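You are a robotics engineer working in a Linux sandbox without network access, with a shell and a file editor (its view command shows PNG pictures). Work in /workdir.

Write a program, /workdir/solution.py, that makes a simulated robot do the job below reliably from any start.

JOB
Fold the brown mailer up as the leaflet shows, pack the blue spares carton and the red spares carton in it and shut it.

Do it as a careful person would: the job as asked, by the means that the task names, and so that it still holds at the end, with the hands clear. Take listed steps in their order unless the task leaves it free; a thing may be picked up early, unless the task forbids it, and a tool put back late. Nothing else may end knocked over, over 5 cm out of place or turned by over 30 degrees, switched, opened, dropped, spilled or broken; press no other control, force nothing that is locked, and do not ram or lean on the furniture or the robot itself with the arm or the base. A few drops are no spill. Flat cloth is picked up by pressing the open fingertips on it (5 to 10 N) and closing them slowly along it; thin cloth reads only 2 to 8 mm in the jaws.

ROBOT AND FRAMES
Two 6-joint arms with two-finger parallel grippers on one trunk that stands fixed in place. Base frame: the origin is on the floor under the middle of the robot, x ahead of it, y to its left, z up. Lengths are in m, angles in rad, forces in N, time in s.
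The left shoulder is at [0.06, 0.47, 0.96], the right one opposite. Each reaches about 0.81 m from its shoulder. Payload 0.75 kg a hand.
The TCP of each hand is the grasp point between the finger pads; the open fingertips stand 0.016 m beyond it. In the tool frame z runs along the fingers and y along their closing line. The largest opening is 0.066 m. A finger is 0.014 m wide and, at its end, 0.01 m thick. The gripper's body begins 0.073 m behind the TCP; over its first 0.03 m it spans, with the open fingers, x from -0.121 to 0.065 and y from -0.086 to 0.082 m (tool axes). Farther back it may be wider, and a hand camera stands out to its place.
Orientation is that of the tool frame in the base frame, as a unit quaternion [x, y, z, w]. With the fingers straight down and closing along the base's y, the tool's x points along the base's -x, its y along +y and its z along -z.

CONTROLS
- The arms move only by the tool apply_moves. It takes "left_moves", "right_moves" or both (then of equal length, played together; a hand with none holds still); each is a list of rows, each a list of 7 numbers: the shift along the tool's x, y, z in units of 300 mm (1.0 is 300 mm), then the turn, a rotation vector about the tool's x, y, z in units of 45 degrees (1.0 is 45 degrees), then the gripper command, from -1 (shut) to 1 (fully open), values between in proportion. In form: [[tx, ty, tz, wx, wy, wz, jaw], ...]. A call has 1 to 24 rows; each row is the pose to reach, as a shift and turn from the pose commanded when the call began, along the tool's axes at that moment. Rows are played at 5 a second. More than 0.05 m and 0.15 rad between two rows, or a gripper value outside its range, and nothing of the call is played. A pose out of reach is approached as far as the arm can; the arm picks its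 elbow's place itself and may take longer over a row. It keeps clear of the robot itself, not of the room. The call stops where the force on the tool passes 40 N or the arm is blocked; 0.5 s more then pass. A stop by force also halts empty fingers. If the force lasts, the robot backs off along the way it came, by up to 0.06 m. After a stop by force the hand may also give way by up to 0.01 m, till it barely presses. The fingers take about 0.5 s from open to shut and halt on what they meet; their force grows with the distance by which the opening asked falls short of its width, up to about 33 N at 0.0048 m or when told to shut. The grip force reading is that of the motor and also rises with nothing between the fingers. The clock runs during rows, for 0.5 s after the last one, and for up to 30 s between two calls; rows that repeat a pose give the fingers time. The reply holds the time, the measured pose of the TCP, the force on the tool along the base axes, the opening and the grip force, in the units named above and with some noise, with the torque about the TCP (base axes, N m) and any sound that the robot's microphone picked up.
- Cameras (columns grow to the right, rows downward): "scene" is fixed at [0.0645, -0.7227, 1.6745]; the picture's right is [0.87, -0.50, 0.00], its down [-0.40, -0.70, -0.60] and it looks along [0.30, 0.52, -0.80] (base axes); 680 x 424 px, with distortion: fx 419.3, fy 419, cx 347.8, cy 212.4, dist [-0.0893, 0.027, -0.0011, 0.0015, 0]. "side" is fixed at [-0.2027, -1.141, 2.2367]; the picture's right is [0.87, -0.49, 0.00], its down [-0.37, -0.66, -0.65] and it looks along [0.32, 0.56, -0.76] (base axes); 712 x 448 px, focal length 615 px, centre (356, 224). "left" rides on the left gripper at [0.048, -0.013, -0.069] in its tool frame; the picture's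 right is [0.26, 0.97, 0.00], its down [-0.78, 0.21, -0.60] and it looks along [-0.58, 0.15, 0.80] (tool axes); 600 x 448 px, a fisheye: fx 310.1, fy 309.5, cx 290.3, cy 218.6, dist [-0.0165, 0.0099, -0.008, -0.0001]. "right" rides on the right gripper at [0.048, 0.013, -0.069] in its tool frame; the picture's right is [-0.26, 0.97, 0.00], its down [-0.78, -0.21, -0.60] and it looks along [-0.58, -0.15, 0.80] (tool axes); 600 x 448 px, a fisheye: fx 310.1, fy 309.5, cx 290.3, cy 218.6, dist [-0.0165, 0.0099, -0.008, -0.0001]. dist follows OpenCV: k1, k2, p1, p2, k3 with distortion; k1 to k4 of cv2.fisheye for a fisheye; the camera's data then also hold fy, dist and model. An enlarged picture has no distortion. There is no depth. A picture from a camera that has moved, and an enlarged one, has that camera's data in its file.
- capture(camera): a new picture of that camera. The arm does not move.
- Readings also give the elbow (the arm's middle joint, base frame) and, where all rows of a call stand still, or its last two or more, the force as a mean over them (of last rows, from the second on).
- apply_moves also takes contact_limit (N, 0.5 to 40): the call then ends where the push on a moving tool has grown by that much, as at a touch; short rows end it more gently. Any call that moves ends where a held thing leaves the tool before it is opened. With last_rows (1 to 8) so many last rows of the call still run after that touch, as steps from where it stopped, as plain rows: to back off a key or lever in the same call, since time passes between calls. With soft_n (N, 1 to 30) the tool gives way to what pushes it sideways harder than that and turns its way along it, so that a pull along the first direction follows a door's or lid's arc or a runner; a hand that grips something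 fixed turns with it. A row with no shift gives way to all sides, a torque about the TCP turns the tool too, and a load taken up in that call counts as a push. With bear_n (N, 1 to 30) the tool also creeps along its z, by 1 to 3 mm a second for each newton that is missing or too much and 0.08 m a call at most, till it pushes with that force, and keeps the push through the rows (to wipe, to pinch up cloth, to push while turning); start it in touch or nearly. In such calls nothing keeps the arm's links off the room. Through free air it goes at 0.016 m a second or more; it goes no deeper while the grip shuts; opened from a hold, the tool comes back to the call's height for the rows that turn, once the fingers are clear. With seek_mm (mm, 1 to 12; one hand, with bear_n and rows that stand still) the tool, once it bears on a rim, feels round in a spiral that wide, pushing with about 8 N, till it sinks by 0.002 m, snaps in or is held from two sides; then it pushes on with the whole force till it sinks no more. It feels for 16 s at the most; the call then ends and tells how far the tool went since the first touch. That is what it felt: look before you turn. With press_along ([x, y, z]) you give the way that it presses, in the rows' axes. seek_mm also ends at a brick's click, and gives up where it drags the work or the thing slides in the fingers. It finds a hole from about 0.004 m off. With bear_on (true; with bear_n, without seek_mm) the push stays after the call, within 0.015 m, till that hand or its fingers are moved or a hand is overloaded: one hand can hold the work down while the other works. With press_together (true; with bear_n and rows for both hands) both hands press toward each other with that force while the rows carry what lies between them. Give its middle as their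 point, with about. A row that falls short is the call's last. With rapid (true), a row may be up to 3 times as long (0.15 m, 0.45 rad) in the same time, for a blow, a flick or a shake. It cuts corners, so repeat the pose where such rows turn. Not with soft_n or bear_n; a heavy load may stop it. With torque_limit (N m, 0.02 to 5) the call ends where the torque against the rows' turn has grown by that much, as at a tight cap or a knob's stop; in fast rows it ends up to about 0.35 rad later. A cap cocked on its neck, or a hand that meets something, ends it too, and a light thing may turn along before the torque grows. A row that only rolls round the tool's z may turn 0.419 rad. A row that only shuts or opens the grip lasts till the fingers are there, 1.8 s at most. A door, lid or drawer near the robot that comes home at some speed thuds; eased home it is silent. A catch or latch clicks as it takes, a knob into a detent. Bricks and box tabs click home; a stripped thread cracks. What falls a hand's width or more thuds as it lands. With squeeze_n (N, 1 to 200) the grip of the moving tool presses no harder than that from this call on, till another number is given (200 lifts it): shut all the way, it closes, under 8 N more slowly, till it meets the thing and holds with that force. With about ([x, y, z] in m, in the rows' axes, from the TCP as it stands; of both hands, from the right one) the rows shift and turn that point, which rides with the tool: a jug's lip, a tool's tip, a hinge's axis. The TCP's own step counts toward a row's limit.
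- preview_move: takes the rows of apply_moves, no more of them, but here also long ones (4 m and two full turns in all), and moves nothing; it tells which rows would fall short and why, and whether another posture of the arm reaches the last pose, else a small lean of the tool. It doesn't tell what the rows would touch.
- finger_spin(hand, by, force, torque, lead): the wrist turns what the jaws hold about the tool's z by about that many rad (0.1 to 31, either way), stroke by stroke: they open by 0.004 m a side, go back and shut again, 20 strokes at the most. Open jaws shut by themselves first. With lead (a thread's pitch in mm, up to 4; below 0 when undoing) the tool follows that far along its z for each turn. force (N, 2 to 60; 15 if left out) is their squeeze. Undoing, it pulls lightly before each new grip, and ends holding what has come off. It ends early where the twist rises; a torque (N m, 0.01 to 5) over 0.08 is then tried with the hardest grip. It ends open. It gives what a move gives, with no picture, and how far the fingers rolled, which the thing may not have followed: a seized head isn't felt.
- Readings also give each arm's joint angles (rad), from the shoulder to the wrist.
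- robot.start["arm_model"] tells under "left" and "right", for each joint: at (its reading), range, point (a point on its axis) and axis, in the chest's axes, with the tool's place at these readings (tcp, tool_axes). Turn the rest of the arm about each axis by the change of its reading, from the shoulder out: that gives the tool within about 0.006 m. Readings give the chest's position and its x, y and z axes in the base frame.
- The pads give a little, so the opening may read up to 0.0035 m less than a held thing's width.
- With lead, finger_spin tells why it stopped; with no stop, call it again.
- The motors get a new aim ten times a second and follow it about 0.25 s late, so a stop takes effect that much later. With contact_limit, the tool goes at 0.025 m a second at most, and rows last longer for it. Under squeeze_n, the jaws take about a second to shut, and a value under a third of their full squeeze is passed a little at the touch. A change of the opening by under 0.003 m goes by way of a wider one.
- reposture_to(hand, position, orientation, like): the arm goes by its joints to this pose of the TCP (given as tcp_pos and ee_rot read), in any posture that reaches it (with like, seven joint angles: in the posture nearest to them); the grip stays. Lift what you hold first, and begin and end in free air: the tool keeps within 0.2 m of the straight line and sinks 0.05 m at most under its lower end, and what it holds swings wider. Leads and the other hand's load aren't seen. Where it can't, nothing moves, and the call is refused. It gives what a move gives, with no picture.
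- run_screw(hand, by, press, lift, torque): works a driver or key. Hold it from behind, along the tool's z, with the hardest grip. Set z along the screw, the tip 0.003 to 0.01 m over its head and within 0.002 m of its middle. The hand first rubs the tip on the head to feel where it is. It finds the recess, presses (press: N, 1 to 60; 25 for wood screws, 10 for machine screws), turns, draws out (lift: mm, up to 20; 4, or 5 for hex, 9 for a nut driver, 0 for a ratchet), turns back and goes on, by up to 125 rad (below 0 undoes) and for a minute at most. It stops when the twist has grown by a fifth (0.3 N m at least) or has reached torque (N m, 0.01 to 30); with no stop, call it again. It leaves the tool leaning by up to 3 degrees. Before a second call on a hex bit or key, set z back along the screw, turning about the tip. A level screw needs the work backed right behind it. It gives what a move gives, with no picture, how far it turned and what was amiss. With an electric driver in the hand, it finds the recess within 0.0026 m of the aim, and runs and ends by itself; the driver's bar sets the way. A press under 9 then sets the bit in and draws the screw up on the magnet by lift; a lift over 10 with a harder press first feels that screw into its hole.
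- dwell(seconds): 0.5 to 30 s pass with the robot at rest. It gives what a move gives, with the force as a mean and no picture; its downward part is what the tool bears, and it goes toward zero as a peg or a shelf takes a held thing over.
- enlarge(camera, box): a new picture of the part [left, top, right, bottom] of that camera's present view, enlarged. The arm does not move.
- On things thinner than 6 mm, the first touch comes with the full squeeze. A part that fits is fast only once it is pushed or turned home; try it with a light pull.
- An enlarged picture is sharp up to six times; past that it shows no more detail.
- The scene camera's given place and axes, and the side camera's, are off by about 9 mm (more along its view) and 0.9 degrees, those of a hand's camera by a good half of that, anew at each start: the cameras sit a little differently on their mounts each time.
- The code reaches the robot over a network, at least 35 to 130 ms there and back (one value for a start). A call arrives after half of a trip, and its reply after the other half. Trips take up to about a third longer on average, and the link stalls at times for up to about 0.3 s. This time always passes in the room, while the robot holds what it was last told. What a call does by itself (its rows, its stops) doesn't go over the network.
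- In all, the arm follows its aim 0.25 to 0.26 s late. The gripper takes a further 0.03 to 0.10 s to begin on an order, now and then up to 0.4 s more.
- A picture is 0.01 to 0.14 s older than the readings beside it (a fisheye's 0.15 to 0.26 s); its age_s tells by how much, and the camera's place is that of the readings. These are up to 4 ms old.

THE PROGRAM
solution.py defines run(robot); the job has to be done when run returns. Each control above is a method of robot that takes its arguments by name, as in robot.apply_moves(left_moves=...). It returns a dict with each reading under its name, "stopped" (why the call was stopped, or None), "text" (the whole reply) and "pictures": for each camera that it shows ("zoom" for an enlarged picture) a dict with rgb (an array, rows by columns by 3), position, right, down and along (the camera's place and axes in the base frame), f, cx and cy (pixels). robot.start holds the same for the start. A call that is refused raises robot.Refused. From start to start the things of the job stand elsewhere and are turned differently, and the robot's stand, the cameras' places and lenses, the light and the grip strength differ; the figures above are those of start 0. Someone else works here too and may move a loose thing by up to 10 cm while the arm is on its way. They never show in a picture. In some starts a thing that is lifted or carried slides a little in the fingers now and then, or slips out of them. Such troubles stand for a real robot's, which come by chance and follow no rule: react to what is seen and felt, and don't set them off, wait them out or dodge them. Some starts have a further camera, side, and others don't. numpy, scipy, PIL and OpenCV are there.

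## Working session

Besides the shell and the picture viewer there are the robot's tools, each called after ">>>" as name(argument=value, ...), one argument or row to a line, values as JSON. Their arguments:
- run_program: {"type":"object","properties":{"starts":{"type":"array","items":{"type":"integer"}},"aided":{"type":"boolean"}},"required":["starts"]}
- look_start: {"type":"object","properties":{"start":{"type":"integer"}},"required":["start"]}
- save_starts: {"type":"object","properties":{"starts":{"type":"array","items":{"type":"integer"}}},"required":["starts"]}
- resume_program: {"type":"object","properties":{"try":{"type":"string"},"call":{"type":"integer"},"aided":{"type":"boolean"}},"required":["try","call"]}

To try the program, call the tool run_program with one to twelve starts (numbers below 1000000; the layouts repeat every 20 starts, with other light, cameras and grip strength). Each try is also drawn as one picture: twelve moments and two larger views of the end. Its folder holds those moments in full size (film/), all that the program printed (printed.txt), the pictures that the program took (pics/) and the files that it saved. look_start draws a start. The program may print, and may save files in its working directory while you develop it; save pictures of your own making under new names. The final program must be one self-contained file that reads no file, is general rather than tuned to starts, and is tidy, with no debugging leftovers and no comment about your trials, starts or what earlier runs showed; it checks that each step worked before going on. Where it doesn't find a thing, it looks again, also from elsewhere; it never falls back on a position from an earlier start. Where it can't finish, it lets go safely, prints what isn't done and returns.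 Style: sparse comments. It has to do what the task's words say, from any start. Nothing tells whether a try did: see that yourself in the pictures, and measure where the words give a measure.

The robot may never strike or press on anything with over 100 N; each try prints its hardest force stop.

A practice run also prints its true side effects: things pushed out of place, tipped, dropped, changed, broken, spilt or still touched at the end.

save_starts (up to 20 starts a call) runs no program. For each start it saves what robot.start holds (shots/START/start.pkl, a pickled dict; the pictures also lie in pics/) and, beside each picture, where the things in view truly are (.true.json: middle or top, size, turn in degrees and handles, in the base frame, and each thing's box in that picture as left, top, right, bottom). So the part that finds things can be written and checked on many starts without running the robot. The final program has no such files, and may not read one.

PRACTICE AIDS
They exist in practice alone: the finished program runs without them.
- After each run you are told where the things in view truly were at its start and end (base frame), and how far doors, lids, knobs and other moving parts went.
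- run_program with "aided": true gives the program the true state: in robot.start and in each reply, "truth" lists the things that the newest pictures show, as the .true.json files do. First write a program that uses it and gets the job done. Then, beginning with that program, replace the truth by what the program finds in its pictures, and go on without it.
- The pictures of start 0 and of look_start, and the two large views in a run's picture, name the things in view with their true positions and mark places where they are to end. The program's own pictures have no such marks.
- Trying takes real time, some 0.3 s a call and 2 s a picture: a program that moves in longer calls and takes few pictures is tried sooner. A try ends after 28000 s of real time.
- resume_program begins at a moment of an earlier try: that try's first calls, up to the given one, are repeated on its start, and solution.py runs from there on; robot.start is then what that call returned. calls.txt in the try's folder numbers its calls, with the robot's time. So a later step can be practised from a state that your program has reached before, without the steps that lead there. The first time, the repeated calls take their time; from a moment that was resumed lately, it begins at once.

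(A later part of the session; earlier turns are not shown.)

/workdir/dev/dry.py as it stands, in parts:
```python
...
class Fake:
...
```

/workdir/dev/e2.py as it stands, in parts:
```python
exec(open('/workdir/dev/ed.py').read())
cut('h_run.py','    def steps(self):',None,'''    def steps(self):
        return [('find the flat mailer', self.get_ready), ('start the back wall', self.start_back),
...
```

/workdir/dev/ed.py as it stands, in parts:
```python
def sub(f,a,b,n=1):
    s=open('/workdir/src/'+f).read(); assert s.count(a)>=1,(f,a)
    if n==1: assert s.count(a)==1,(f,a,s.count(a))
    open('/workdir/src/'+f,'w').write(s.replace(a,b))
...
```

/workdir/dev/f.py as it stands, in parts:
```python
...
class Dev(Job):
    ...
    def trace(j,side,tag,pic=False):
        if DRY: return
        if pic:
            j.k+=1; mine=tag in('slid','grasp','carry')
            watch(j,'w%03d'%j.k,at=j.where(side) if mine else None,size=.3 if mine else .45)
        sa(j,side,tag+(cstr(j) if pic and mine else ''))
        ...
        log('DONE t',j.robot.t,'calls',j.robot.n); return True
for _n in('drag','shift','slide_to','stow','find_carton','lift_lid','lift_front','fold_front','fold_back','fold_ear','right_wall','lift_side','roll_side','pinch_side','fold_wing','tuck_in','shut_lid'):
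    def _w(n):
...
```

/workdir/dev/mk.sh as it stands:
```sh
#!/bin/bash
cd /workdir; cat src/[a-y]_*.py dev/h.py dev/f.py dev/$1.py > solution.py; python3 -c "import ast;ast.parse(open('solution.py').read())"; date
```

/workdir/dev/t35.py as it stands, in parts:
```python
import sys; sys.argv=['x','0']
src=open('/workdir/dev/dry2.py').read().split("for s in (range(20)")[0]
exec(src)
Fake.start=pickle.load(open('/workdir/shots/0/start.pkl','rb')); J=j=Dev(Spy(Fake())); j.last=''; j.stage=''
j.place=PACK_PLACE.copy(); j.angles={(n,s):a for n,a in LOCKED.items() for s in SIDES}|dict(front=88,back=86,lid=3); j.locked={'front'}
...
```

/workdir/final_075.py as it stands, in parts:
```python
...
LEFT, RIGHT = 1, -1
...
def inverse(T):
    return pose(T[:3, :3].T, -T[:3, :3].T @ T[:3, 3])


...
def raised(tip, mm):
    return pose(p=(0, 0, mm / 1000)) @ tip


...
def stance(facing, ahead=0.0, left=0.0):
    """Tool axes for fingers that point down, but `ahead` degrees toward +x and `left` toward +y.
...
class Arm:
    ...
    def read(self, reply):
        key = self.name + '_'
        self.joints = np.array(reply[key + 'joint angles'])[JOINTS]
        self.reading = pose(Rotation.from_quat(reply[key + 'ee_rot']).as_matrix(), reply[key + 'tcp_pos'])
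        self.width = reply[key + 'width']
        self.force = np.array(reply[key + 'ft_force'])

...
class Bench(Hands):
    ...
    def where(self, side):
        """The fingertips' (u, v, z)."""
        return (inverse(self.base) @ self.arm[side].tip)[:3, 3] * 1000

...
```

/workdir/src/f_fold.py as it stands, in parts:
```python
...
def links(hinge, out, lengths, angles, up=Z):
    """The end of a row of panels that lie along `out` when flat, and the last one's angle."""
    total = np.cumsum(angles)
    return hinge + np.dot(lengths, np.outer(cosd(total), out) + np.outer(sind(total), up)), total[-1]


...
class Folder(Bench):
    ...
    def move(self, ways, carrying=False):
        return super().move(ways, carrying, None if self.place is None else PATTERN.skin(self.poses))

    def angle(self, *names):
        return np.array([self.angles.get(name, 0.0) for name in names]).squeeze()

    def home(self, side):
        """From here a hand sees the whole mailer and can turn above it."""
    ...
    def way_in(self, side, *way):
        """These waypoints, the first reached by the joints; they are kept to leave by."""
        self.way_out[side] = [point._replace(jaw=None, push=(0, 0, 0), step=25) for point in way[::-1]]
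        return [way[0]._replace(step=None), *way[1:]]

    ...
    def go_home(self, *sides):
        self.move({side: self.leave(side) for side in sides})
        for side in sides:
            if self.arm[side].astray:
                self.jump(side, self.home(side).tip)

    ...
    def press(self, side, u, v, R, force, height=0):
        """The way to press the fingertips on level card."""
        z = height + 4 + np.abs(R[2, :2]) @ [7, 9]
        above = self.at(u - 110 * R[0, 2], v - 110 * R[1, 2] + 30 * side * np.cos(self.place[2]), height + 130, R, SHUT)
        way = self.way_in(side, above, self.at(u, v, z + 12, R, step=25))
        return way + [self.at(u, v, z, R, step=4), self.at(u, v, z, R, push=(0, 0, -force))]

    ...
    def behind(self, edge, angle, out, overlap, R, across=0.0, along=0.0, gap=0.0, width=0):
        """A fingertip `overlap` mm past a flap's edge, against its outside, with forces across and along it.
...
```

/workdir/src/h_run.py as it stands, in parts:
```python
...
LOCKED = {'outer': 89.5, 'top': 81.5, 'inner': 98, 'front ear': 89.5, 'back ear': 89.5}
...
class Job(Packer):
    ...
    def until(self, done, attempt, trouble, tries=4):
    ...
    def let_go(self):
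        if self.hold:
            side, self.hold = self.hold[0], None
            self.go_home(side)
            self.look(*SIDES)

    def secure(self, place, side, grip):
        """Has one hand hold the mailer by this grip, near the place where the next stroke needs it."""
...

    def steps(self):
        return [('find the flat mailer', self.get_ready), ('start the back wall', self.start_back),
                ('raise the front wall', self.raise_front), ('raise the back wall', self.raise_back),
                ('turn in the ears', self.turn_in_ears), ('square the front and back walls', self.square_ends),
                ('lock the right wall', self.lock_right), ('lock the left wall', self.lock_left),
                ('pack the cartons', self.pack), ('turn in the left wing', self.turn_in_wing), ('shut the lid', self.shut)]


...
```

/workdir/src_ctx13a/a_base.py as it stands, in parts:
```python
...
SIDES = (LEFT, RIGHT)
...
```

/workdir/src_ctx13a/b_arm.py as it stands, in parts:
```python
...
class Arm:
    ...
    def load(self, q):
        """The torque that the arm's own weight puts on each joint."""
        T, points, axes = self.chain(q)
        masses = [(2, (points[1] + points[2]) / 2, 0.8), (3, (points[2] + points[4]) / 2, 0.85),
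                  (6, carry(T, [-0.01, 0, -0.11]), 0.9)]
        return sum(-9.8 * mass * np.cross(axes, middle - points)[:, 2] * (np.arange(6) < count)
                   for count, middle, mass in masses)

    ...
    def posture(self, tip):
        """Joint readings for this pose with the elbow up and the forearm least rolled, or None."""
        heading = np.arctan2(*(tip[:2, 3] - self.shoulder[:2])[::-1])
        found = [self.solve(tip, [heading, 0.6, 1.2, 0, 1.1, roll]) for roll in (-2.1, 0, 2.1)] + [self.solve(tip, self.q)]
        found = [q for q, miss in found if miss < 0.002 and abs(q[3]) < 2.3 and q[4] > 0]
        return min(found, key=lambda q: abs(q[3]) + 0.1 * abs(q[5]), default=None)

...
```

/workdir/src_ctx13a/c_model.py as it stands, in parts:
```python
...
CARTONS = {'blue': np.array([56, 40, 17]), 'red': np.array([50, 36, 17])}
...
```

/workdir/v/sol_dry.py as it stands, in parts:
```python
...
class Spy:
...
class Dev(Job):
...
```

```bash
cd /workdir
python3 - <<'E'
exec(open('/workdir/dev/ed.py').read())
s=open('/workdir/src/f_fold.py').read()
s+='''
    def hold_lid(self, side):
        return self.press(side, -8, side * 28, stance(90 * side, 0, -26 * side), 11, 54)

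    def push_front(self, side):
        """Pushes the shut box's front wall in at its top; gives the angle at which the finger came to rest."""
        R = stance(90 * side, 12, -26 * side)

        def point(angle, force, gap=0):
            return self.behind(*links(np.array([-51.5, side * 25, 1.5]), -U, [57.5], [angle]), -U, 15, R, force, 0, gap)

        first = point(82, 0, 12)
        self.move({side: self.way_in(side, first._replace(tip=raised(first.tip, 70))) + [first._replace(step=12)]})
        self.move({side: [point(82, 0)._replace(step=4)] + [point(angle, 2.5) for angle in (85, 88, 91, *[93] * 8)]})
        self.trace(side, 'square', True)
        short = (inverse(self.base) @ point(90, 0).tip)[0, 3] * 1000 - self.where(side)[0]
        self.move({side: [point(88, 1), point(85, 0), first._replace(step=3)]})
        return 90 - np.degrees(short / 50)
'''
open('/workdir/src/f_fold.py','w').write(s)
sub('h_run.py',"""    def steps(self):
""","""    def square_front(self):
        \"\"\"Pushes back the front wall, which the tuck has pressed outward on its way in.\"\"\"
        def attempt():
            self.secure(self.place, LEFT, self.hold_lid)
            reached.append(self.push_front(RIGHT))
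            self.go_home(RIGHT)
            self.let_go()

        reached = [0]
        self.until(lambda: reached[-1] > 84 and self.angle('lid') > 76, attempt, 'the front wall would not close up')

    def steps(self):
""")
sub('h_run.py',"""('turn in the left wing', self.turn_in_wing), ('shut the lid', self.shut)]""","""('turn in the left wing', self.turn_in_wing),
                ('shut the lid', self.shut), ('close up the front wall', self.square_front)]""")
E
sed -i "s/'tuck_in','shut_lid'):/'tuck_in','shut_lid','push_front'):/" dev/f.py; cat dev/dry2.py; dev/mk.sh all; python3 dev/dry2.py 0 2>&1 | tail -8
```

```text
"""dry run of the whole job on saved starts. usage: dry2.py start [v]"""
import sys,json,glob
A=sys.argv[1:]; sys.argv=sys.argv[:1]; __name__='x'
exec(open('/workdir/dev/dry.py').read())
def truth(s):
    T={}
    for f in glob.glob('/workdir/shots/%d/**/*.true.json'%s,recursive=True):
        d=json.load(open(f)); d=d if isinstance(d,list) else d.get('things',d)
        for t in d: T[t['name']]=t
    return T
def fake(j,n):
    k=n if isinstance(n,str) else n[0]; a=j.angles.get(n,0)
    return {'back':25 if a<16 else 86 if a<50 else 76 if j.angles.get(('back ear',RIGHT),0)<50 or j.last=='fold_ear' else 87,'front':30 if a<16 else 87 if j.last!='fold_ear' else 72,'front ear':96,'back ear':93,'outer':18,'wing':101,'tuck':103,'lid':90}[k]
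Dev.fake=fake; Dev.capture=Dev.see=lambda *a:None
VERB='v' in A; _play=play; _log=log
def log(*a):
    if a[0]==' >': J.last=a[1]
    if 'STOPPED' in str(a[:2]): print(a)
    if a[0]=='   detour': a=a+(J.stage,J.last)
    if VERB or a[0] in('FAILED',) or a[1] in('slide_to','stow') or (a[1]=='drag' and abs(wrap(J.place[2]))>.75): print('  #',*[np.round(x).astype(int).tolist() if isinstance(x,np.ndarray) else round(x,2) if isinstance(x,float) else x for x in a if np.ndim(x)<2])
def quiet(j,rows,**o):
    n=max(len(j.arm[s].trace) for s in rows); hh=(999,)
    for k in list(range(0,n,2))+[n-1]:
        cur={s:(j.arm[s].trace[min(k,len(j.arm[s].trace)-1)] if s in rows and j.arm[s].trace else (j.arm[s].q,j.arm[s].jaw)) for s in SIDES}
        T={s:j.arm[s].forward(cur[s][0]+j.arm[s].offsets) for s in SIDES}
        if np.linalg.norm(T[1][:3,3]-T[-1][:3,3])<.33: hh=min(hh,hh_gap(T[LEFT],cur[LEFT][1],T[RIGHT],cur[RIGHT][1]))
    for s in rows:
        for q,_ in j.arm[s].trace[::2]:
            P=carry(j.arm[s].forward(q+j.arm[s].offsets)@TO_TIP,HULL); m=np.min(P[P[:,2]<.843,0],initial=1)
            if m<.183: print('  BENCH',NAME[s],round(m,3),j.stage,j.last); break
    if hh[0]<15: print('  HH',hh,j.stage,j.last,list(rows))
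    for s in rows:
        a=j.arm[s]; a.sent=rows[s][-1][0] if rows[s][-1] else a.sent; a.joints=a.q.copy(); a.reading=a.forward(a.q); a.width=(a.jaw+1)*.033; a.trace=[]
    return True
def play2(j,rows,*aa,**o):
    r=(_play if VERB and (len(A)<3 or j.stage in A[2:]) else quiet)(j,rows)
    for s in rows:
        if j.arm[s].jaw==SHUT: j.arm[s].width=.005 if j.last!='stow' else .037
    if j.last=='pinch_side': j.clicks+=1
    return r
Hands.play=play2; play=play2
_stow=Dev.stow
def stow(j,c,h,v):
    _stow(j,c,h,v); j.packed[c]=np.r_[-.01,v/1000,0]; del j.cartons[c]
Dev.stow=stow
LASTQ=[None]; _solve=Arm.solve
def solve(a,tip,q):
    r=_solve(a,tip,q); LASTQ[0]=(a.name,tip[:3,3].round(3).tolist(),np.degrees(r[0]).round().astype(int).tolist(),round(r[1],4)); return r
Arm.solve=solve
def _tr(j,side,tag,pic=False):
    if 'STOPPED' in tag: print('  STOPPED',j.stage,j.last,LASTQ[0]); raise Failed(tag)
Dev.trace=_tr
_ps=Folder.pad_stance
def pad_stance(j,side,path,*a):
    R=_ps(j,side,path,*a)
    if R is not None and side==LEFT and len(path)==3 and 'p' in A: print('     pad',NAME[side],path[[0,-1],:2].round(2).tolist(),'facing %d lean %d'%(np.degrees(np.arctan2(-R[1,0],-R[0,0])),np.degrees(np.arcsin(-R[2,0]))))
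    return R
Folder.pad_stance=pad_stance
def main(s,moved=None):
    global J
    T=truth(s); Fake.start=pickle.load(open('/workdir/shots/%d/start.pkl'%s,'rb')); J=j=Dev(Spy(Fake())); j.last=''; j.stage='get_ready'
    for c in CARTONS: t=T[c+' spares carton']; TRUE[c]=np.r_[t['centre'][:2],np.radians(t['yaw'])]
    M=T['brown mailer']; j.place=np.r_[M['centre'][:2],wrap(np.radians(M['yaw']+90))]
    j.find_blank=j.calibrate=lambda:None; print('start',s,j.place.round(2),*[TRUE[c].round(2) for c in CARTONS])
    for _,st in j.steps():
        j.stage=st.__name__
        if VERB: print('==',j.stage)
        try: st()
        except Failed as e:
            import traceback; tb=traceback.extract_tb(e.__traceback__)
            print('  FAILED',j.stage,j.last,e,[(t.name,t.lineno) for t in tb if t.name not in('main','g','until','attempt')][-6:],LASTQ[0]); break
for s in (range(20) if A[0]=='all' else [int(x) for x in A[0].split(',')]): main(s)
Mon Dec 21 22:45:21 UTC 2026
start 0 [0.39 0.15 0.35] [ 0.54 -0.16  1.55] [ 0.56 -0.    2.76]
  #  > slide_to red -1 f42/l29 [568, -56]
  #  > stow blue 1.55 32
  #  > slide_to red -1 f24/l20 [436, -104]
  #  > stow red 5.9 -32.0
```

```bash
cd /workdir; cat > dev/t43.py <<'E'
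import sys
src=open('/workdir/dev/dry2.py').read().rsplit('\nfor s in',1)[0].replace("if hh[0]<15:","if hh[0]<22:")
sys.argv=['x','0']; exec(src)
Fake.start=pickle.load(open('/workdir/shots/0/start.pkl','rb'))
for x in(.345,.37,.39):
  for y in(.02,.06,.1):
    for yaw in(-12,0,12):
        J=j=Dev(Spy(Fake())); j.last=''; j.stage='sq %s'%((x,y,yaw),); j.place=np.array([x,y,np.radians(yaw)])
        j.angles={(n,s):a for n,a in LOCKED.items() for s in SIDES}|{('wing',1):100,('wing',-1):103,'front':88,'back':90,'lid':88,'tuck':88}; j.locked=set(j.angles)
        j.packed={c:np.zeros(3) for c in CARTONS}
        for s in SIDES: j.arm[s].q=j.arm[s].posture(j.home(s).tip); j.arm[s].aim=j.home(s).tip
        try: j.square_front()
        except Failed as e: print('FAILED',j.stage,e)
E
python3 dev/t43.py 2>&1 | awk '!s[$0]++' | head -50
```

```text
  BENCH right 0.146 sq (0.345, 0.02, -12) push_front
  BENCH right 0.15 sq (0.345, 0.02, -12) push_front
  BENCH right 0.164 sq (0.345, 0.02, -12) push_front
  BENCH right 0.16 sq (0.345, 0.02, 0) push_front
  BENCH right 0.164 sq (0.345, 0.02, 0) push_front
  BENCH right 0.178 sq (0.345, 0.02, 0) push_front
  BENCH right 0.18 sq (0.345, 0.02, 12) push_front
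  BENCH right 0.146 sq (0.345, 0.06, -12) push_front
  BENCH right 0.15 sq (0.345, 0.06, -12) push_front
  BENCH right 0.164 sq (0.345, 0.06, -12) push_front
  BENCH right 0.16 sq (0.345, 0.06, 0) push_front
  BENCH right 0.164 sq (0.345, 0.06, 0) push_front
  BENCH right 0.178 sq (0.345, 0.06, 0) push_front
  BENCH right 0.18 sq (0.345, 0.06, 12) push_front
  BENCH right 0.146 sq (0.345, 0.1, -12) push_front
  BENCH right 0.15 sq (0.345, 0.1, -12) push_front
  BENCH right 0.163 sq (0.345, 0.1, -12) push_front
  BENCH right 0.16 sq (0.345, 0.1, 0) push_front
  BENCH right 0.164 sq (0.345, 0.1, 0) push_front
  BENCH right 0.178 sq (0.345, 0.1, 0) push_front
  BENCH right 0.18 sq (0.345, 0.1, 12) push_front
  STOPPED sq (0.37, 0.02, -12) push_front ('right', [0.285, 0.015, 0.806], [68, 31, 99, -17, 23, 173], np.float64(0.0022))
FAILED sq (0.37, 0.02, -12) STOPPED a pose is out of reach of the right arm
  STOPPED sq (0.37, 0.06, -12) push_front ('right', [0.285, 0.055, 0.818], [70, 35, 88, -15, 30, 173], np.float64(0.002))
FAILED sq (0.37, 0.06, -12) STOPPED a pose is out of reach of the right arm
  STOPPED sq (0.37, 0.1, -12) push_front ('right', [0.285, 0.095, 0.818], [71, 41, 76, -14, 36, 173], np.float64(0.002))
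FAILED sq (0.37, 0.1, -12) STOPPED a pose is out of reach of the right arm
```

```bash
cd /workdir; python3 - <<'E'
exec(open('/workdir/dev/ed.py').read())
sub('f_fold.py',"R = stance(90 * side, 12, -26 * side)","R = stance(80 * side, 3, -22 * side)")
sub('f_fold.py',"[-51.5, side * 25, 1.5]), -U, [57.5], [angle]), -U, 15,","[-51.5, side * 30, 1.5]), -U, [57.5], [angle]), -U, 15,")
E
dev/mk.sh all; python3 dev/t43.py 2>&1 | awk '!s[$0]++' | head -50
```

```text
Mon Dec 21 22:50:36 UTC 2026
  HH (21, 'f12') sq (0.345, 0.02, -12) push_front [-1]
  HH (21, 'f12') sq (0.345, 0.02, 0) push_front [-1]
  HH (21, 'f12') sq (0.345, 0.02, 12) push_front [-1]
  HH (21, 'f12') sq (0.345, 0.06, -12) push_front [-1]
  HH (21, 'f12') sq (0.345, 0.06, 0) push_front [-1]
  HH (21, 'f12') sq (0.345, 0.06, 12) push_front [-1]
  HH (21, 'f12') sq (0.345, 0.1, -12) push_front [-1]
  HH (21, 'f12') sq (0.345, 0.1, 0) push_front [-1]
  HH (21, 'rail') sq (0.345, 0.1, 12) push_front [-1]
  HH (21, 'f12') sq (0.345, 0.1, 12) push_front [-1]
  HH (21, 'f12') sq (0.37, 0.02, 12) push_front [-1]
  HH (21, 'f12') sq (0.37, 0.06, 12) push_front [-1]
  HH (21, 'rail') sq (0.37, 0.1, 12) push_front [-1]
  HH (21, 'f12') sq (0.37, 0.1, 12) push_front [-1]
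  HH (21, 'f12') sq (0.39, 0.02, 12) push_front [-1]
  HH (21, 'f12') sq (0.39, 0.06, 12) push_front [-1]
  HH (21, 'f12') sq (0.39, 0.1, 12) push_front [-1]
```

>>> run_program(
  starts=[627,632,634,637,638,639],
  aided=true,
)

```text
start 627: the program ran to its end; ended at 1000 s after 428 calls; force stops 0; side effects: none; picture: runs/076_start627/film.png
truly, at the start (base frame, m): brown mailer middle [0.308, 0.064, 0.741], turned -84.0 degrees; blue spares carton middle [0.46, -0.127, 0.748], turned 41.0 degrees; brown mailer inside top [0.312, 0.064, 0.743], turned -84.0 degrees; red spares carton middle [0.559, -0.122, 0.748], turned -5.0 degrees; brown mailer right inner wall middle [0.327, -0.121, 0.741], turned to -0.0 degrees (shut 90.0, open 0.0); brown mailer right wall top middle [0.324, -0.09, 0.741], turned to -0.0 degrees (shut 90.0, open 0.0); fifth rib middle [0.459, -0.373, 0.762], turned 0.0 degrees; brown mailer left back ear middle [0.375, 0.184, 0.741], turned to 0.0 degrees (shut 90.0, open 0.0); brown mailer back wall middle [0.388, 0.072, 0.741], turned to -0.0 degrees (shut 90.0, open 0.0); brown mailer left outer wall middle [0.295, 0.186, 0.741], turned to -0.0 degrees (shut 90.0, open 0.0); brown mailer right outer wall middle [0.321, -0.058, 0.741], turned to -0.0 degrees (shut 90.0, open 0.0); third rib middle [0.491, -0.369, 0.762], turned 0.0 degrees; brown mailer right back ear middle [0.398, -0.04, 0.741], turned to 0.0 degrees (shut 90.0, open 0.0); brown mailer left wall top middle [0.292, 0.218, 0.741], turned to -0.0 degrees (shut 90.0, open 0.0); brown mailer left front ear middle [0.218, 0.167, 0.741], turned to -0.0 degrees (shut 90.0, open 0.0); brown mailer front wall middle [0.228, 0.055, 0.741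], turned to -0.0 degrees (shut 90.0, open 0.0)
truly, at the end (base frame, m): brown mailer middle [0.372, 0.071, 0.741], turned -91.0 degrees; blue spares carton middle [0.363, 0.104, 0.751], turned 0.0 degrees; brown mailer inside top [0.376, 0.071, 0.743], turned -91.0 degrees; red spares carton middle [0.362, 0.039, 0.751], turned 0.0 degrees; brown mailer left wall top middle [0.373, 0.161, 0.8], turned to 81.7 degrees (shut 90.0, open 0.0); brown mailer right wall top middle [0.371, -0.019, 0.8], turned to 80.2 degrees (shut 90.0, open 0.0); brown mailer left outer wall middle [0.373, 0.165, 0.771], turned to 89.6 degrees (shut 90.0, open 0.0); brown mailer left front ear middle [0.343, 0.161, 0.769], turned to 89.4 degrees (shut 90.0, open 0.0); brown mailer right outer wall middle [0.371, -0.022, 0.771], turned to 89.6 degrees (shut 90.0, open 0.0); brown mailer left inner wall middle [0.372, 0.157, 0.772], turned to 97.5 degrees (shut 90.0, open 0.0); brown mailer right front ear middle [0.341, -0.019, 0.769], turned to 89.4 degrees (shut 90.0, open 0.0); brown mailer left lid wing middle [0.373, 0.149, 0.776], turned to 100.3 degrees (shut 90.0, open 0.0); brown mailer right inner wall middle [0.371, -0.015, 0.772], turned to 99.0 degrees (shut 90.0, open 0.0); brown mailer right lid wing middle [0.372, -0.006, 0.777], turned to 103.3 degrees (shut 90.0, open 0.0); brown mailer left back ear middle [0.401, 0.161, 0.769], turned to 89.5 degrees (shut 90.0, open 0.0); brown mailer right back ear middle [0.399, -0.019, 0.769], turned to 89.5 degrees (shut 90.0, open 0.0)
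truly, parts that move: brown mailer right inner wall turns from 90 (shut) to 0 (open) degrees: -0 at the start, -0 to 109.3 on the way, 99 at the end; brown mailer right wall top turns from 90 (shut) to 0 (open) degrees: -0 at the start, -0.4 to 82.7 on the way, 80.2 at the end; brown mailer left back ear turns from 90 (shut) to 0 (open) degrees: 0 at the start, -14.9 to 162.8 on the way, 89.5 at the end; brown mailer back wall turns from 90 (shut) to 0 (open) degrees: -0 at the start, -0 to 143.3 on the way, 91.3 at the end; brown mailer left outer wall turns from 90 (shut) to 0 (open) degrees: -0 at the start, -0 to 90.6 on the way, 89.6 at the end; brown mailer right outer wall turns from 90 (shut) to 0 (open) degrees: -0 at the start, -0.9 to 90.7 on the way, 89.6 at the end; brown mailer right back ear turns from 90 (shut) to 0 (open) degrees: 0 at the start, -14.9 to 160.9 on the way, 89.5 at the end; brown mailer left wall top turns from 90 (shut) to 0 (open) degrees: -0 at the start, -0.4 to 86.6 on the way, 81.7 at the end

start 632: the program ran to its end; ended at 994 s after 421 calls; force stops 0; side effects: none; picture: runs/076_start632/film.png
truly, at the start (base frame, m): brown mailer middle [0.404, 0.206, 0.741], turned -94.0 degrees; blue spares carton middle [0.524, -0.104, 0.748], turned -101.0 degrees; brown mailer inside top [0.408, 0.206, 0.743], turned -94.0 degrees; red spares carton middle [0.569, 0.0, 0.748], turned 134.0 degrees; brown mailer left outer wall middle [0.413, 0.329, 0.741], turned to -0.0 degrees (shut 90.0, open 0.0); brown mailer left wall top middle [0.415, 0.361, 0.741], turned to -0.0 degrees (shut 90.0, open 0.0); brown mailer left inner wall middle [0.418, 0.392, 0.741], turned to -0.0 degrees (shut 90.0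, open 0.0); brown mailer left back ear middle [0.491, 0.313, 0.741], turned to 0.0 degrees (shut 90.0, open 0.0); brown mailer left front ear middle [0.333, 0.324, 0.741], turned to -0.0 degrees (shut 90.0, open 0.0); wing jig middle [0.539, -0.62, 0.763], turned -90.0 degrees; brown mailer back wall middle [0.485, 0.201, 0.741], turned to -0.0 degrees (shut 90.0, open 0.0); brown mailer left lid wing middle [0.571, 0.298, 0.741], turned to 0.0 degrees (shut 90.0, open 0.0); brown mailer front wall middle [0.324, 0.212, 0.741], turned to 0.0 degrees (shut 90.0, open 0.0); folded orange t-shirt middle [0.385, 0.545, 0.771], turned -89.0 degrees; brown mailer lid middle [0.563, 0.195, 0.741], turned to -0.0 degrees (shut 90.0, open 0.0); folded orange t-shirt middle [0.393, 0.549, 0.75], turned -91.0 degrees
truly, at the end (base frame, m): brown mailer middle [0.362, 0.055, 0.741], turned -86.0 degrees; blue spares carton middle [0.35, 0.087, 0.751], turned -176.0 degrees; brown mailer inside top [0.366, 0.055, 0.743], turned -86.0 degrees; red spares carton middle [0.352, 0.019, 0.751], turned 4.0 degrees; brown mailer right wall top middle [0.369, -0.035, 0.8], turned to 85.7 degrees (shut 90.0, open 0.0); brown mailer left wall top middle [0.356, 0.145, 0.8], turned to 86.3 degrees (shut 90.0, open 0.0); brown mailer right outer wall middle [0.369, -0.039, 0.771], turned to 89.5 degrees (shut 90.0, open 0.0); brown mailer left outer wall middle [0.355, 0.148, 0.771], turned to 89.5 degrees (shut 90.0, open 0.0); brown mailer left front ear middle [0.326, 0.142, 0.769], turned to 89.4 degrees (shut 90.0, open 0.0); brown mailer right front ear middle [0.34, -0.037, 0.769], turned to 89.4 degrees (shut 90.0, open 0.0); brown mailer right inner wall middle [0.369, -0.032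, 0.772], turned to 93.5 degrees (shut 90.0, open 0.0); brown mailer left inner wall middle [0.356, 0.141, 0.772], turned to 93.0 degrees (shut 90.0, open 0.0); brown mailer left lid wing middle [0.358, 0.133, 0.776], turned to 99.8 degrees (shut 90.0, open 0.0); brown mailer right lid wing middle [0.369, -0.022, 0.777], turned to 103.3 degrees (shut 90.0, open 0.0); brown mailer right back ear middle [0.397, -0.033, 0.769], turned to 89.5 degrees (shut 90.0, open 0.0); brown mailer left back ear middle [0.384, 0.147, 0.769], turned to 89.5 degrees (shut 90.0, open 0.0)
truly, parts that move: brown mailer left outer wall turns from 90 (shut) to 0 (open) degrees: -0 at the start, -0 to 90.7 on the way, 89.5 at the end; brown mailer left wall top turns from 90 (shut) to 0 (open) degrees: -0 at the start, -0.5 to 97.2 on the way, 86.3 at the end; brown mailer left inner wall turns from 90 (shut) to 0 (open) degrees: -0 at the start, -0 to 97.8 on the way, 93 at the end; brown mailer left back ear turns from 90 (shut) to 0 (open) degrees: 0 at the start, -24.5 to 168.5 on the way, 89.5 at the end; brown mailer left front ear turns from 90 (shut) to 0 (open) degrees: -0 at the start, -28.1 to 166.8 on the way, 89.4 at the end; brown mailer back wall turns from 90 (shut) to 0 (open) degrees: -0 at the start, -0 to 146.8 on the way, 91.2 at the end; brown mailer left lid wing turns from 90 (shut) to 0 (open) degrees: 0 at the start, 0 to 172 on the way, 99.8 at the end; brown mailer front wall turns from 90 (shut) to 0 (open) degrees: 0 at the start, 0 to 147 on the way, 89.2 at the end

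start 634: the program ran to its end; ended at 1124 s after 483 calls; force stops 0; side effects: none; picture: runs/076_start634/film.png
truly, at the start (base frame, m): brown mailer middle [0.394, 0.075, 0.741], turned 57.0 degrees; blue spares carton middle [0.564, -0.021, 0.748], turned 117.0 degrees; brown mailer inside top [0.39, 0.077, 0.743], turned 57.0 degrees; red spares carton middle [0.545, -0.152, 0.748], turned 12.0 degrees; brown mailer left inner wall middle [0.292, -0.081, 0.741], turned to 0.0 degrees (shut 90.0, open 0.0); brown mailer back wall middle [0.326, 0.119, 0.741], turned to -0.0 degrees (shut 90.0, open 0.0); brown mailer lid middle [0.26, 0.162, 0.741], turned to -0.0 degrees (shut 90.0, open 0.0); brown mailer left wall top middle [0.309, -0.055, 0.741], turned to -0.0 degrees (shut 90.0, open 0.0); brown mailer right back ear middle [0.389, 0.212, 0.741], turned to 0.0 degrees (shut 90.0, open 0.0); brown mailer left front ear middle [0.399, -0.062, 0.741], turned to -0.0 degrees (shut 90.0, open 0.0); brown mailer left outer wall middle [0.327, -0.028, 0.741], turned to -0.0 degrees (shut 90.0, open 0.0); brown mailer right lid wing middle [0.316, 0.248, 0.741], turned to 0.0 degrees (shut 90.0, open 0.0); brown mailer left back ear middle [0.266, 0.024, 0.741], turned to 0.0 degrees (shut 90.0, open 0.0); brown mailer left lid wing middle [0.204, 0.076, 0.741], turned to 0.0 degrees (shut 90.0, open 0.0); brown mailer tuck flap middle [0.197, 0.203, 0.741], turned to -0.0 degrees (shut 90.0, open 0.0); brown mailer right outer wall middle [0.46, 0.178, 0.741], turned to -0.0 degrees (shut 90.0, open 0.0)
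truly, at the end (base frame, m): brown mailer middle [0.377, 0.074, 0.741], turned -89.0 degrees; blue spares carton middle [0.365, 0.041, 0.751], turned 1.0 degrees; red spares carton middle [0.365, 0.105, 0.751], turned 2.0 degrees; brown mailer left wall top middle [0.375, 0.164, 0.8], turned to 80.3 degrees (shut 90.0, open 0.0); brown mailer right wall top middle [0.378, -0.017, 0.8], turned to 84.3 degrees (shut 90.0, open 0.0); brown mailer left outer wall middle [0.375, 0.167, 0.771], turned to 89.6 degrees (shut 90.0, open 0.0); brown mailer right outer wall middle [0.378, -0.02, 0.771], turned to 89.5 degrees (shut 90.0, open 0.0); brown mailer left front ear middle [0.346, 0.163, 0.769], turned to 89.4 degrees (shut 90.0, open 0.0); brown mailer left inner wall middle [0.375, 0.16, 0.772], turned to 98.9 degrees (shut 90.0, open 0.0); brown mailer right front ear middle [0.349, -0.017, 0.769], turned to 89.4 degrees (shut 90.0, open 0.0); brown mailer right inner wall middle [0.378, -0.013, 0.772], turned to 94.9 degrees (shut 90.0, open 0.0); brown mailer left lid wing middle [0.376, 0.152, 0.776], turned to 100.2 degrees (shut 90.0, open 0.0); brown mailer right lid wing middle [0.379, -0.003, 0.777], turned to 103.3 degrees (shut 90.0, open 0.0); brown mailer left back ear middle [0.404, 0.164, 0.769], turned to 89.5 degrees (shut 90.0, open 0.0); brown mailer right back ear middle [0.407, -0.016, 0.769], turned to 89.5 degrees (shut 90.0, open 0.0); brown mailer lid middle [0.377, 0.074, 0.797], turned to 91.4 degrees (shut 90.0, open 0.0)
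truly, parts that move: brown mailer left inner wall turns from 90 (shut) to 0 (open) degrees: 0 at the start, 0 to 107.8 on the way, 98.9 at the end; brown mailer back wall turns from 90 (shut) to 0 (open) degrees: -0 at the start, -0 to 145.8 on the way, 91.3 at the end; brown mailer lid turns from 90 (shut) to 0 (open) degrees: -0 at the start, -0.1 to 91.4 on the way, 91.4 at the end; brown mailer left wall top turns from 90 (shut) to 0 (open) degrees: -0 at the start, -0.5 to 93.5 on the way, 80.3 at the end; brown mailer right back ear turns from 90 (shut) to 0 (open) degrees: 0 at the start, -21.7 to 164.2 on the way, 89.5 at the end; brown mailer left front ear turns from 90 (shut) to 0 (open) degrees: -0 at the start, -33.2 to 167.8 on the way, 89.4 at the end; brown mailer left outer wall turns from 90 (shut) to 0 (open) degrees: -0 at the start, -0 to 90.6 on the way, 89.6 at the end; brown mailer right lid wing turns from 90 (shut) to 0 (open) degrees: 0 at the start, 0 to 172 on the way, 103.3 at the end

start 637: the program ran to its end; ended at 1186 s after 557 calls; force stops 5, the hardest at 44 N; side effects: none; picture: runs/076_start637/film.png
truly, at the start (base frame, m): brown mailer middle [0.37, 0.008, 0.741], turned 47.0 degrees; blue spares carton middle [0.591, -0.102, 0.748], turned -75.0 degrees; brown mailer inside top [0.368, 0.011, 0.743], turned 47.0 degrees; red spares carton middle [0.666, -0.18, 0.748], turned 34.0 degrees; fifth rib middle [0.459, -0.373, 0.762], turned 0.0 degrees; third rib middle [0.491, -0.369, 0.762], turned 0.0 degrees; seventh rib middle [0.523, -0.377, 0.762], turned 0.0 degrees; first rib middle [0.555, -0.365, 0.762], turned 0.0 degrees; brown mailer left front ear middle [0.352, -0.128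, 0.741], turned to -0.0 degrees (shut 90.0, open 0.0); fourth rib middle [0.587, -0.371, 0.762], turned 0.0 degrees; rib holder middle [0.555, -0.38, 0.749], turned 0.0 degrees; sixth rib middle [0.619, -0.375, 0.762], turned 0.0 degrees; brown mailer front wall middle [0.429, -0.047, 0.741], turned to 0.0 degrees (shut 90.0, open 0.0); brown mailer back wall middle [0.311, 0.063, 0.741], turned to -0.0 degrees (shut 90.0, open 0.0); brown mailer lid middle [0.254, 0.117, 0.741], turned to -0.0 degrees (shut 90.0, open 0.0); second rib middle [0.651, -0.367, 0.762], turned 0.0 degrees
truly, at the end (base frame, m): brown mailer middle [0.368, 0.086, 0.741], turned -90.0 degrees; blue spares carton middle [0.59, -0.146, 0.748], turned -28.0 degrees; brown mailer inside top [0.372, 0.086, 0.743], turned -90.0 degrees; red spares carton middle [0.666, -0.18, 0.748], turned 34.0 degrees; brown mailer right lid wing middle [0.423, -0.017, 0.85], turned to 6.9 degrees (shut 90.0, open 0.0); brown mailer left lid wing middle [0.427, 0.189, 0.85], turned to 0.8 degrees (shut 90.0, open 0.0); brown mailer right wall top middle [0.367, -0.044, 0.79], turned to 15.9 degrees (shut 90.0, open 0.0); brown mailer right inner wall middle [0.367, -0.02, 0.805], turned to 88.0 degrees (shut 90.0, open 0.0); brown mailer right outer wall middle [0.367, -0.025, 0.764], turned to 51.9 degrees (shut 90.0, open 0.0); brown mailer left inner wall middle [0.369, 0.272, 0.743], turned to 0.2 degrees (shut 90.0, open 0.0); brown mailer right front ear middle [0.337, -0.004, 0.77], turned to 89.4 degrees (shut 90.0, open 0.0); brown mailer left wall top middle [0.369, 0.241, 0.742], turned to 0.2 degrees (shut 90.0, open 0.0); brown mailer left front ear middle [0.338, 0.174, 0.77], turned to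 95.6 degrees (shut 90.0, open 0.0); brown mailer right back ear middle [0.398, -0.003, 0.77], turned to 93.0 degrees (shut 90.0, open 0.0); brown mailer left back ear middle [0.399, 0.175, 0.77], turned to 92.8 degrees (shut 90.0, open 0.0); brown mailer left outer wall middle [0.369, 0.209, 0.742], turned to 0.7 degrees (shut 90.0, open 0.0)
truly, parts that move: brown mailer left front ear turns from 90 (shut) to 0 (open) degrees: -0 at the start, -31.2 to 169 on the way, 95.6 at the end; brown mailer front wall turns from 90 (shut) to 0 (open) degrees: 0 at the start, 0 to 147.7 on the way, 87.8 at the end; brown mailer back wall turns from 90 (shut) to 0 (open) degrees: -0 at the start, -0 to 148 on the way, 86.9 at the end; brown mailer lid turns from 90 (shut) to 0 (open) degrees: -0 at the start, -12.7 to 24.1 on the way, -1.1 at the end; brown mailer right lid wing turns from 90 (shut) to 0 (open) degrees: 0 at the start, -8.1 to 23.4 on the way, 6.9 at the end; brown mailer right back ear turns from 90 (shut) to 0 (open) degrees: 0 at the start, -27.8 to 162.9 on the way, 93 at the end; brown mailer tuck flap turns from 90 (shut) to 0 (open) degrees: -0 at the start, -0.1 to 4.6 on the way, 0.3 at the end; brown mailer left outer wall turns from 90 (shut) to 0 (open) degrees: -0 at the start, -0.1 to 1.7 on the way, 0.7 at the end
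FAILED lock_right the right wall would not lock

start 638: the program ran to its end; ended at 1017 s after 436 calls; force stops 0; side effects: none; picture: runs/076_start638/film.png
truly, at the start (base frame, m): brown mailer middle [0.386, 0.131, 0.741], turned -69.0 degrees; blue spares carton middle [0.57, -0.094, 0.748], turned 69.0 degrees; brown mailer inside top [0.39, 0.133, 0.743], turned -69.0 degrees; red spares carton middle [0.68, -0.167, 0.748], turned 50.0 degrees; brown mailer front wall middle [0.311, 0.103, 0.741], turned to 0.0 degrees (shut 90.0, open 0.0); brown mailer left front ear middle [0.272, 0.208, 0.741], turned to -0.0 degrees (shut 90.0, open 0.0); brown mailer left outer wall middle [0.343, 0.246, 0.741], turned to -0.0 degrees (shut 90.0, open 0.0); brown mailer back wall middle [0.462, 0.16, 0.741], turned to -0.0 degrees (shut 90.0, open 0.0); brown mailer left wall top middle [0.331, 0.276, 0.741], turned to -0.0 degrees (shut 90.0, open 0.0); brown mailer right front ear middle [0.352, -0.002, 0.741], turned to -0.0 degrees (shut 90.0, open 0.0); brown mailer left back ear middle [0.42, 0.264, 0.741], turned to 0.0 degrees (shut 90.0, open 0.0); brown mailer right outer wall middle [0.429, 0.017, 0.741], turned to -0.0 degrees (shut 90.0, open 0.0); brown mailer left inner wall middle [0.32, 0.305, 0.741], turned to -0.0 degrees (shut 90.0, open 0.0); wing jig middle [0.539, -0.67, 0.763], turned -90.0 degrees; brown mailer right wall top middle [0.441, -0.014, 0.741], turned to -0.0 degrees (shut 90.0, open 0.0); brown mailer right back ear middle [0.5, 0.054, 0.741], turned to 0.0 degrees (shut 90.0, open 0.0)
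truly, at the end (base frame, m): brown mailer middle [0.374, 0.069, 0.741], turned -94.0 degrees; blue spares carton middle [0.364, 0.101, 0.751], turned -3.0 degrees; brown mailer inside top [0.378, 0.069, 0.743], turned -94.0 degrees; red spares carton middle [0.36, 0.035, 0.751], turned -3.0 degrees; brown mailer left wall top middle [0.38, 0.159, 0.8], turned to 79.5 degrees (shut 90.0, open 0.0); brown mailer right wall top middle [0.368, -0.021, 0.8], turned to 78.1 degrees (shut 90.0, open 0.0); brown mailer left outer wall middle [0.38, 0.162, 0.771], turned to 89.6 degrees (shut 90.0, open 0.0); brown mailer left front ear middle [0.351, 0.161, 0.769], turned to 89.5 degrees (shut 90.0, open 0.0); brown mailer left inner wall middle [0.38, 0.155, 0.773], turned to 99.7 degrees (shut 90.0, open 0.0); brown mailer right outer wall middle [0.368, -0.024, 0.771], turned to 89.6 degrees (shut 90.0, open 0.0); brown mailer left lid wing middle [0.38, 0.147, 0.776], turned to 99.9 degrees (shut 90.0, open 0.0); brown mailer right front ear middle [0.339, -0.019, 0.769], turned to 89.5 degrees (shut 90.0, open 0.0); brown mailer right inner wall middle [0.368, -0.017, 0.773], turned to 101.0 degrees (shut 90.0, open 0.0); brown mailer right lid wing middle [0.37, -0.008, 0.777], turned to 103.3 degrees (shut 90.0, open 0.0); brown mailer left back ear middle [0.408, 0.157, 0.769], turned to 89.5 degrees (shut 90.0, open 0.0); brown mailer right back ear middle [0.396, -0.023, 0.769], turned to 89.5 degrees (shut 90.0, open 0.0)
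truly, parts that move: brown mailer front wall turns from 90 (shut) to 0 (open) degrees: 0 at the start, 0 to 146.1 on the way, 89.1 at the end; brown mailer left front ear turns from 90 (shut) to 0 (open) degrees: -0 at the start, -27 to 166.7 on the way, 89.5 at the end; brown mailer left outer wall turns from 90 (shut) to 0 (open) degrees: -0 at the start, -0 to 90.9 on the way, 89.6 at the end; brown mailer back wall turns from 90 (shut) to 0 (open) degrees: -0 at the start, -0 to 143.1 on the way, 91.3 at the end; brown mailer left wall top turns from 90 (shut) to 0 (open) degrees: -0 at the start, -0.4 to 80.4 on the way, 79.5 at the end; brown mailer right front ear turns from 90 (shut) to 0 (open) degrees: -0 at the start, -27 to 166.4 on the way, 89.5 at the end; brown mailer left back ear turns from 90 (shut) to 0 (open) degrees: 0 at the start, -14.5 to 164 on the way, 89.5 at the end; brown mailer right outer wall turns from 90 (shut) to 0 (open) degrees: -0 at the start, -0.9 to 90.7 on the way, 89.6 at the end

start 639: the program ran to its end; ended at 972 s after 421 calls; force stops 0; side effects: none; picture: runs/076_start639/film.png
truly, at the start (base frame, m): brown mailer middle [0.351, 0.015, 0.741], turned -65.0 degrees; blue spares carton middle [0.625, -0.107, 0.748], turned 157.0 degrees; brown mailer inside top [0.354, 0.017, 0.743], turned -65.0 degrees; red spares carton middle [0.524, -0.143, 0.748], turned -38.0 degrees; fifth rib middle [0.459, -0.373, 0.762], turned 0.0 degrees; third rib middle [0.491, -0.369, 0.762], turned 0.0 degrees; seventh rib middle [0.523, -0.377, 0.762], turned 0.0 degrees; first rib middle [0.555, -0.365, 0.762], turned 0.0 degrees; rib holder middle [0.555, -0.38, 0.749], turned 0.0 degrees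; fourth rib middle [0.587, -0.371, 0.762], turned 0.0 degrees; brown mailer right inner wall middle [0.429, -0.154, 0.741], turned to -0.0 degrees (shut 90.0, open 0.0); brown mailer right wall top middle [0.416, -0.126, 0.741], turned to -0.0 degrees (shut 90.0, open 0.0); sixth rib middle [0.619, -0.375, 0.762], turned 0.0 degrees; brown mailer left outer wall middle [0.3, 0.126, 0.741], turned to -0.0 degrees (shut 90.0, open 0.0); brown mailer left back ear middle [0.376, 0.15, 0.741], turned to 0.0 degrees (shut 90.0, open 0.0); brown mailer left wall top middle [0.286, 0.156, 0.741], turned to -0.0 degrees (shut 90.0, open 0.0)
truly, at the end (base frame, m): brown mailer middle [0.36, 0.075, 0.741], turned -84.0 degrees; blue spares carton middle [0.357, 0.039, 0.751], turned -174.0 degrees; brown mailer inside top [0.364, 0.075, 0.743], turned -84.0 degrees; red spares carton middle [0.349, 0.105, 0.751], turned 6.0 degrees; brown mailer right wall top middle [0.369, -0.015, 0.8], turned to 84.6 degrees (shut 90.0, open 0.0); brown mailer left wall top middle [0.35, 0.164, 0.8], turned to 82.7 degrees (shut 90.0, open 0.0); brown mailer left outer wall middle [0.349, 0.168, 0.771], turned to 89.6 degrees (shut 90.0, open 0.0); brown mailer right outer wall middle [0.37, -0.018, 0.771], turned to 89.5 degrees (shut 90.0, open 0.0); brown mailer left front ear middle [0.321, 0.161, 0.769], turned to 89.4 degrees (shut 90.0, open 0.0); brown mailer right front ear middle [0.34, -0.018, 0.769], turned to 89.4 degrees (shut 90.0, open 0.0); brown mailer left inner wall middle [0.35, 0.161, 0.772], turned to 96.5 degrees (shut 90.0, open 0.0); brown mailer right inner wall middle [0.369, -0.011, 0.772], turned to 94.7 degrees (shut 90.0, open 0.0); brown mailer left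 lid wing middle [0.352, 0.153, 0.776], turned to 100.1 degrees (shut 90.0, open 0.0); brown mailer right lid wing middle [0.369, -0.002, 0.777], turned to 103.3 degrees (shut 90.0, open 0.0); brown mailer right back ear middle [0.398, -0.012, 0.769], turned to 89.5 degrees (shut 90.0, open 0.0); brown mailer left back ear middle [0.378, 0.167, 0.769], turned to 89.5 degrees (shut 90.0, open 0.0)
truly, parts that move: brown mailer right inner wall turns from 90 (shut) to 0 (open) degrees: -0 at the start, -0 to 105.4 on the way, 94.7 at the end; brown mailer right wall top turns from 90 (shut) to 0 (open) degrees: -0 at the start, -0.4 to 92.5 on the way, 84.6 at the end; brown mailer left outer wall turns from 90 (shut) to 0 (open) degrees: -0 at the start, -0.1 to 90.6 on the way, 89.6 at the end; brown mailer left back ear turns from 90 (shut) to 0 (open) degrees: 0 at the start, -26 to 163.8 on the way, 89.5 at the end; brown mailer left wall top turns from 90 (shut) to 0 (open) degrees: -0 at the start, -1.3 to 93.5 on the way, 82.7 at the end; brown mailer left inner wall turns from 90 (shut) to 0 (open) degrees: -0 at the start, -1 to 106 on the way, 96.5 at the end; brown mailer right outer wall turns from 90 (shut) to 0 (open) degrees: -0 at the start, -0.6 to 90.7 on the way, 89.5 at the end; brown mailer right front ear turns from 90 (shut) to 0 (open) degrees: -0 at the start, -32.7 to 172 on the way, 89.4 at the end
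```

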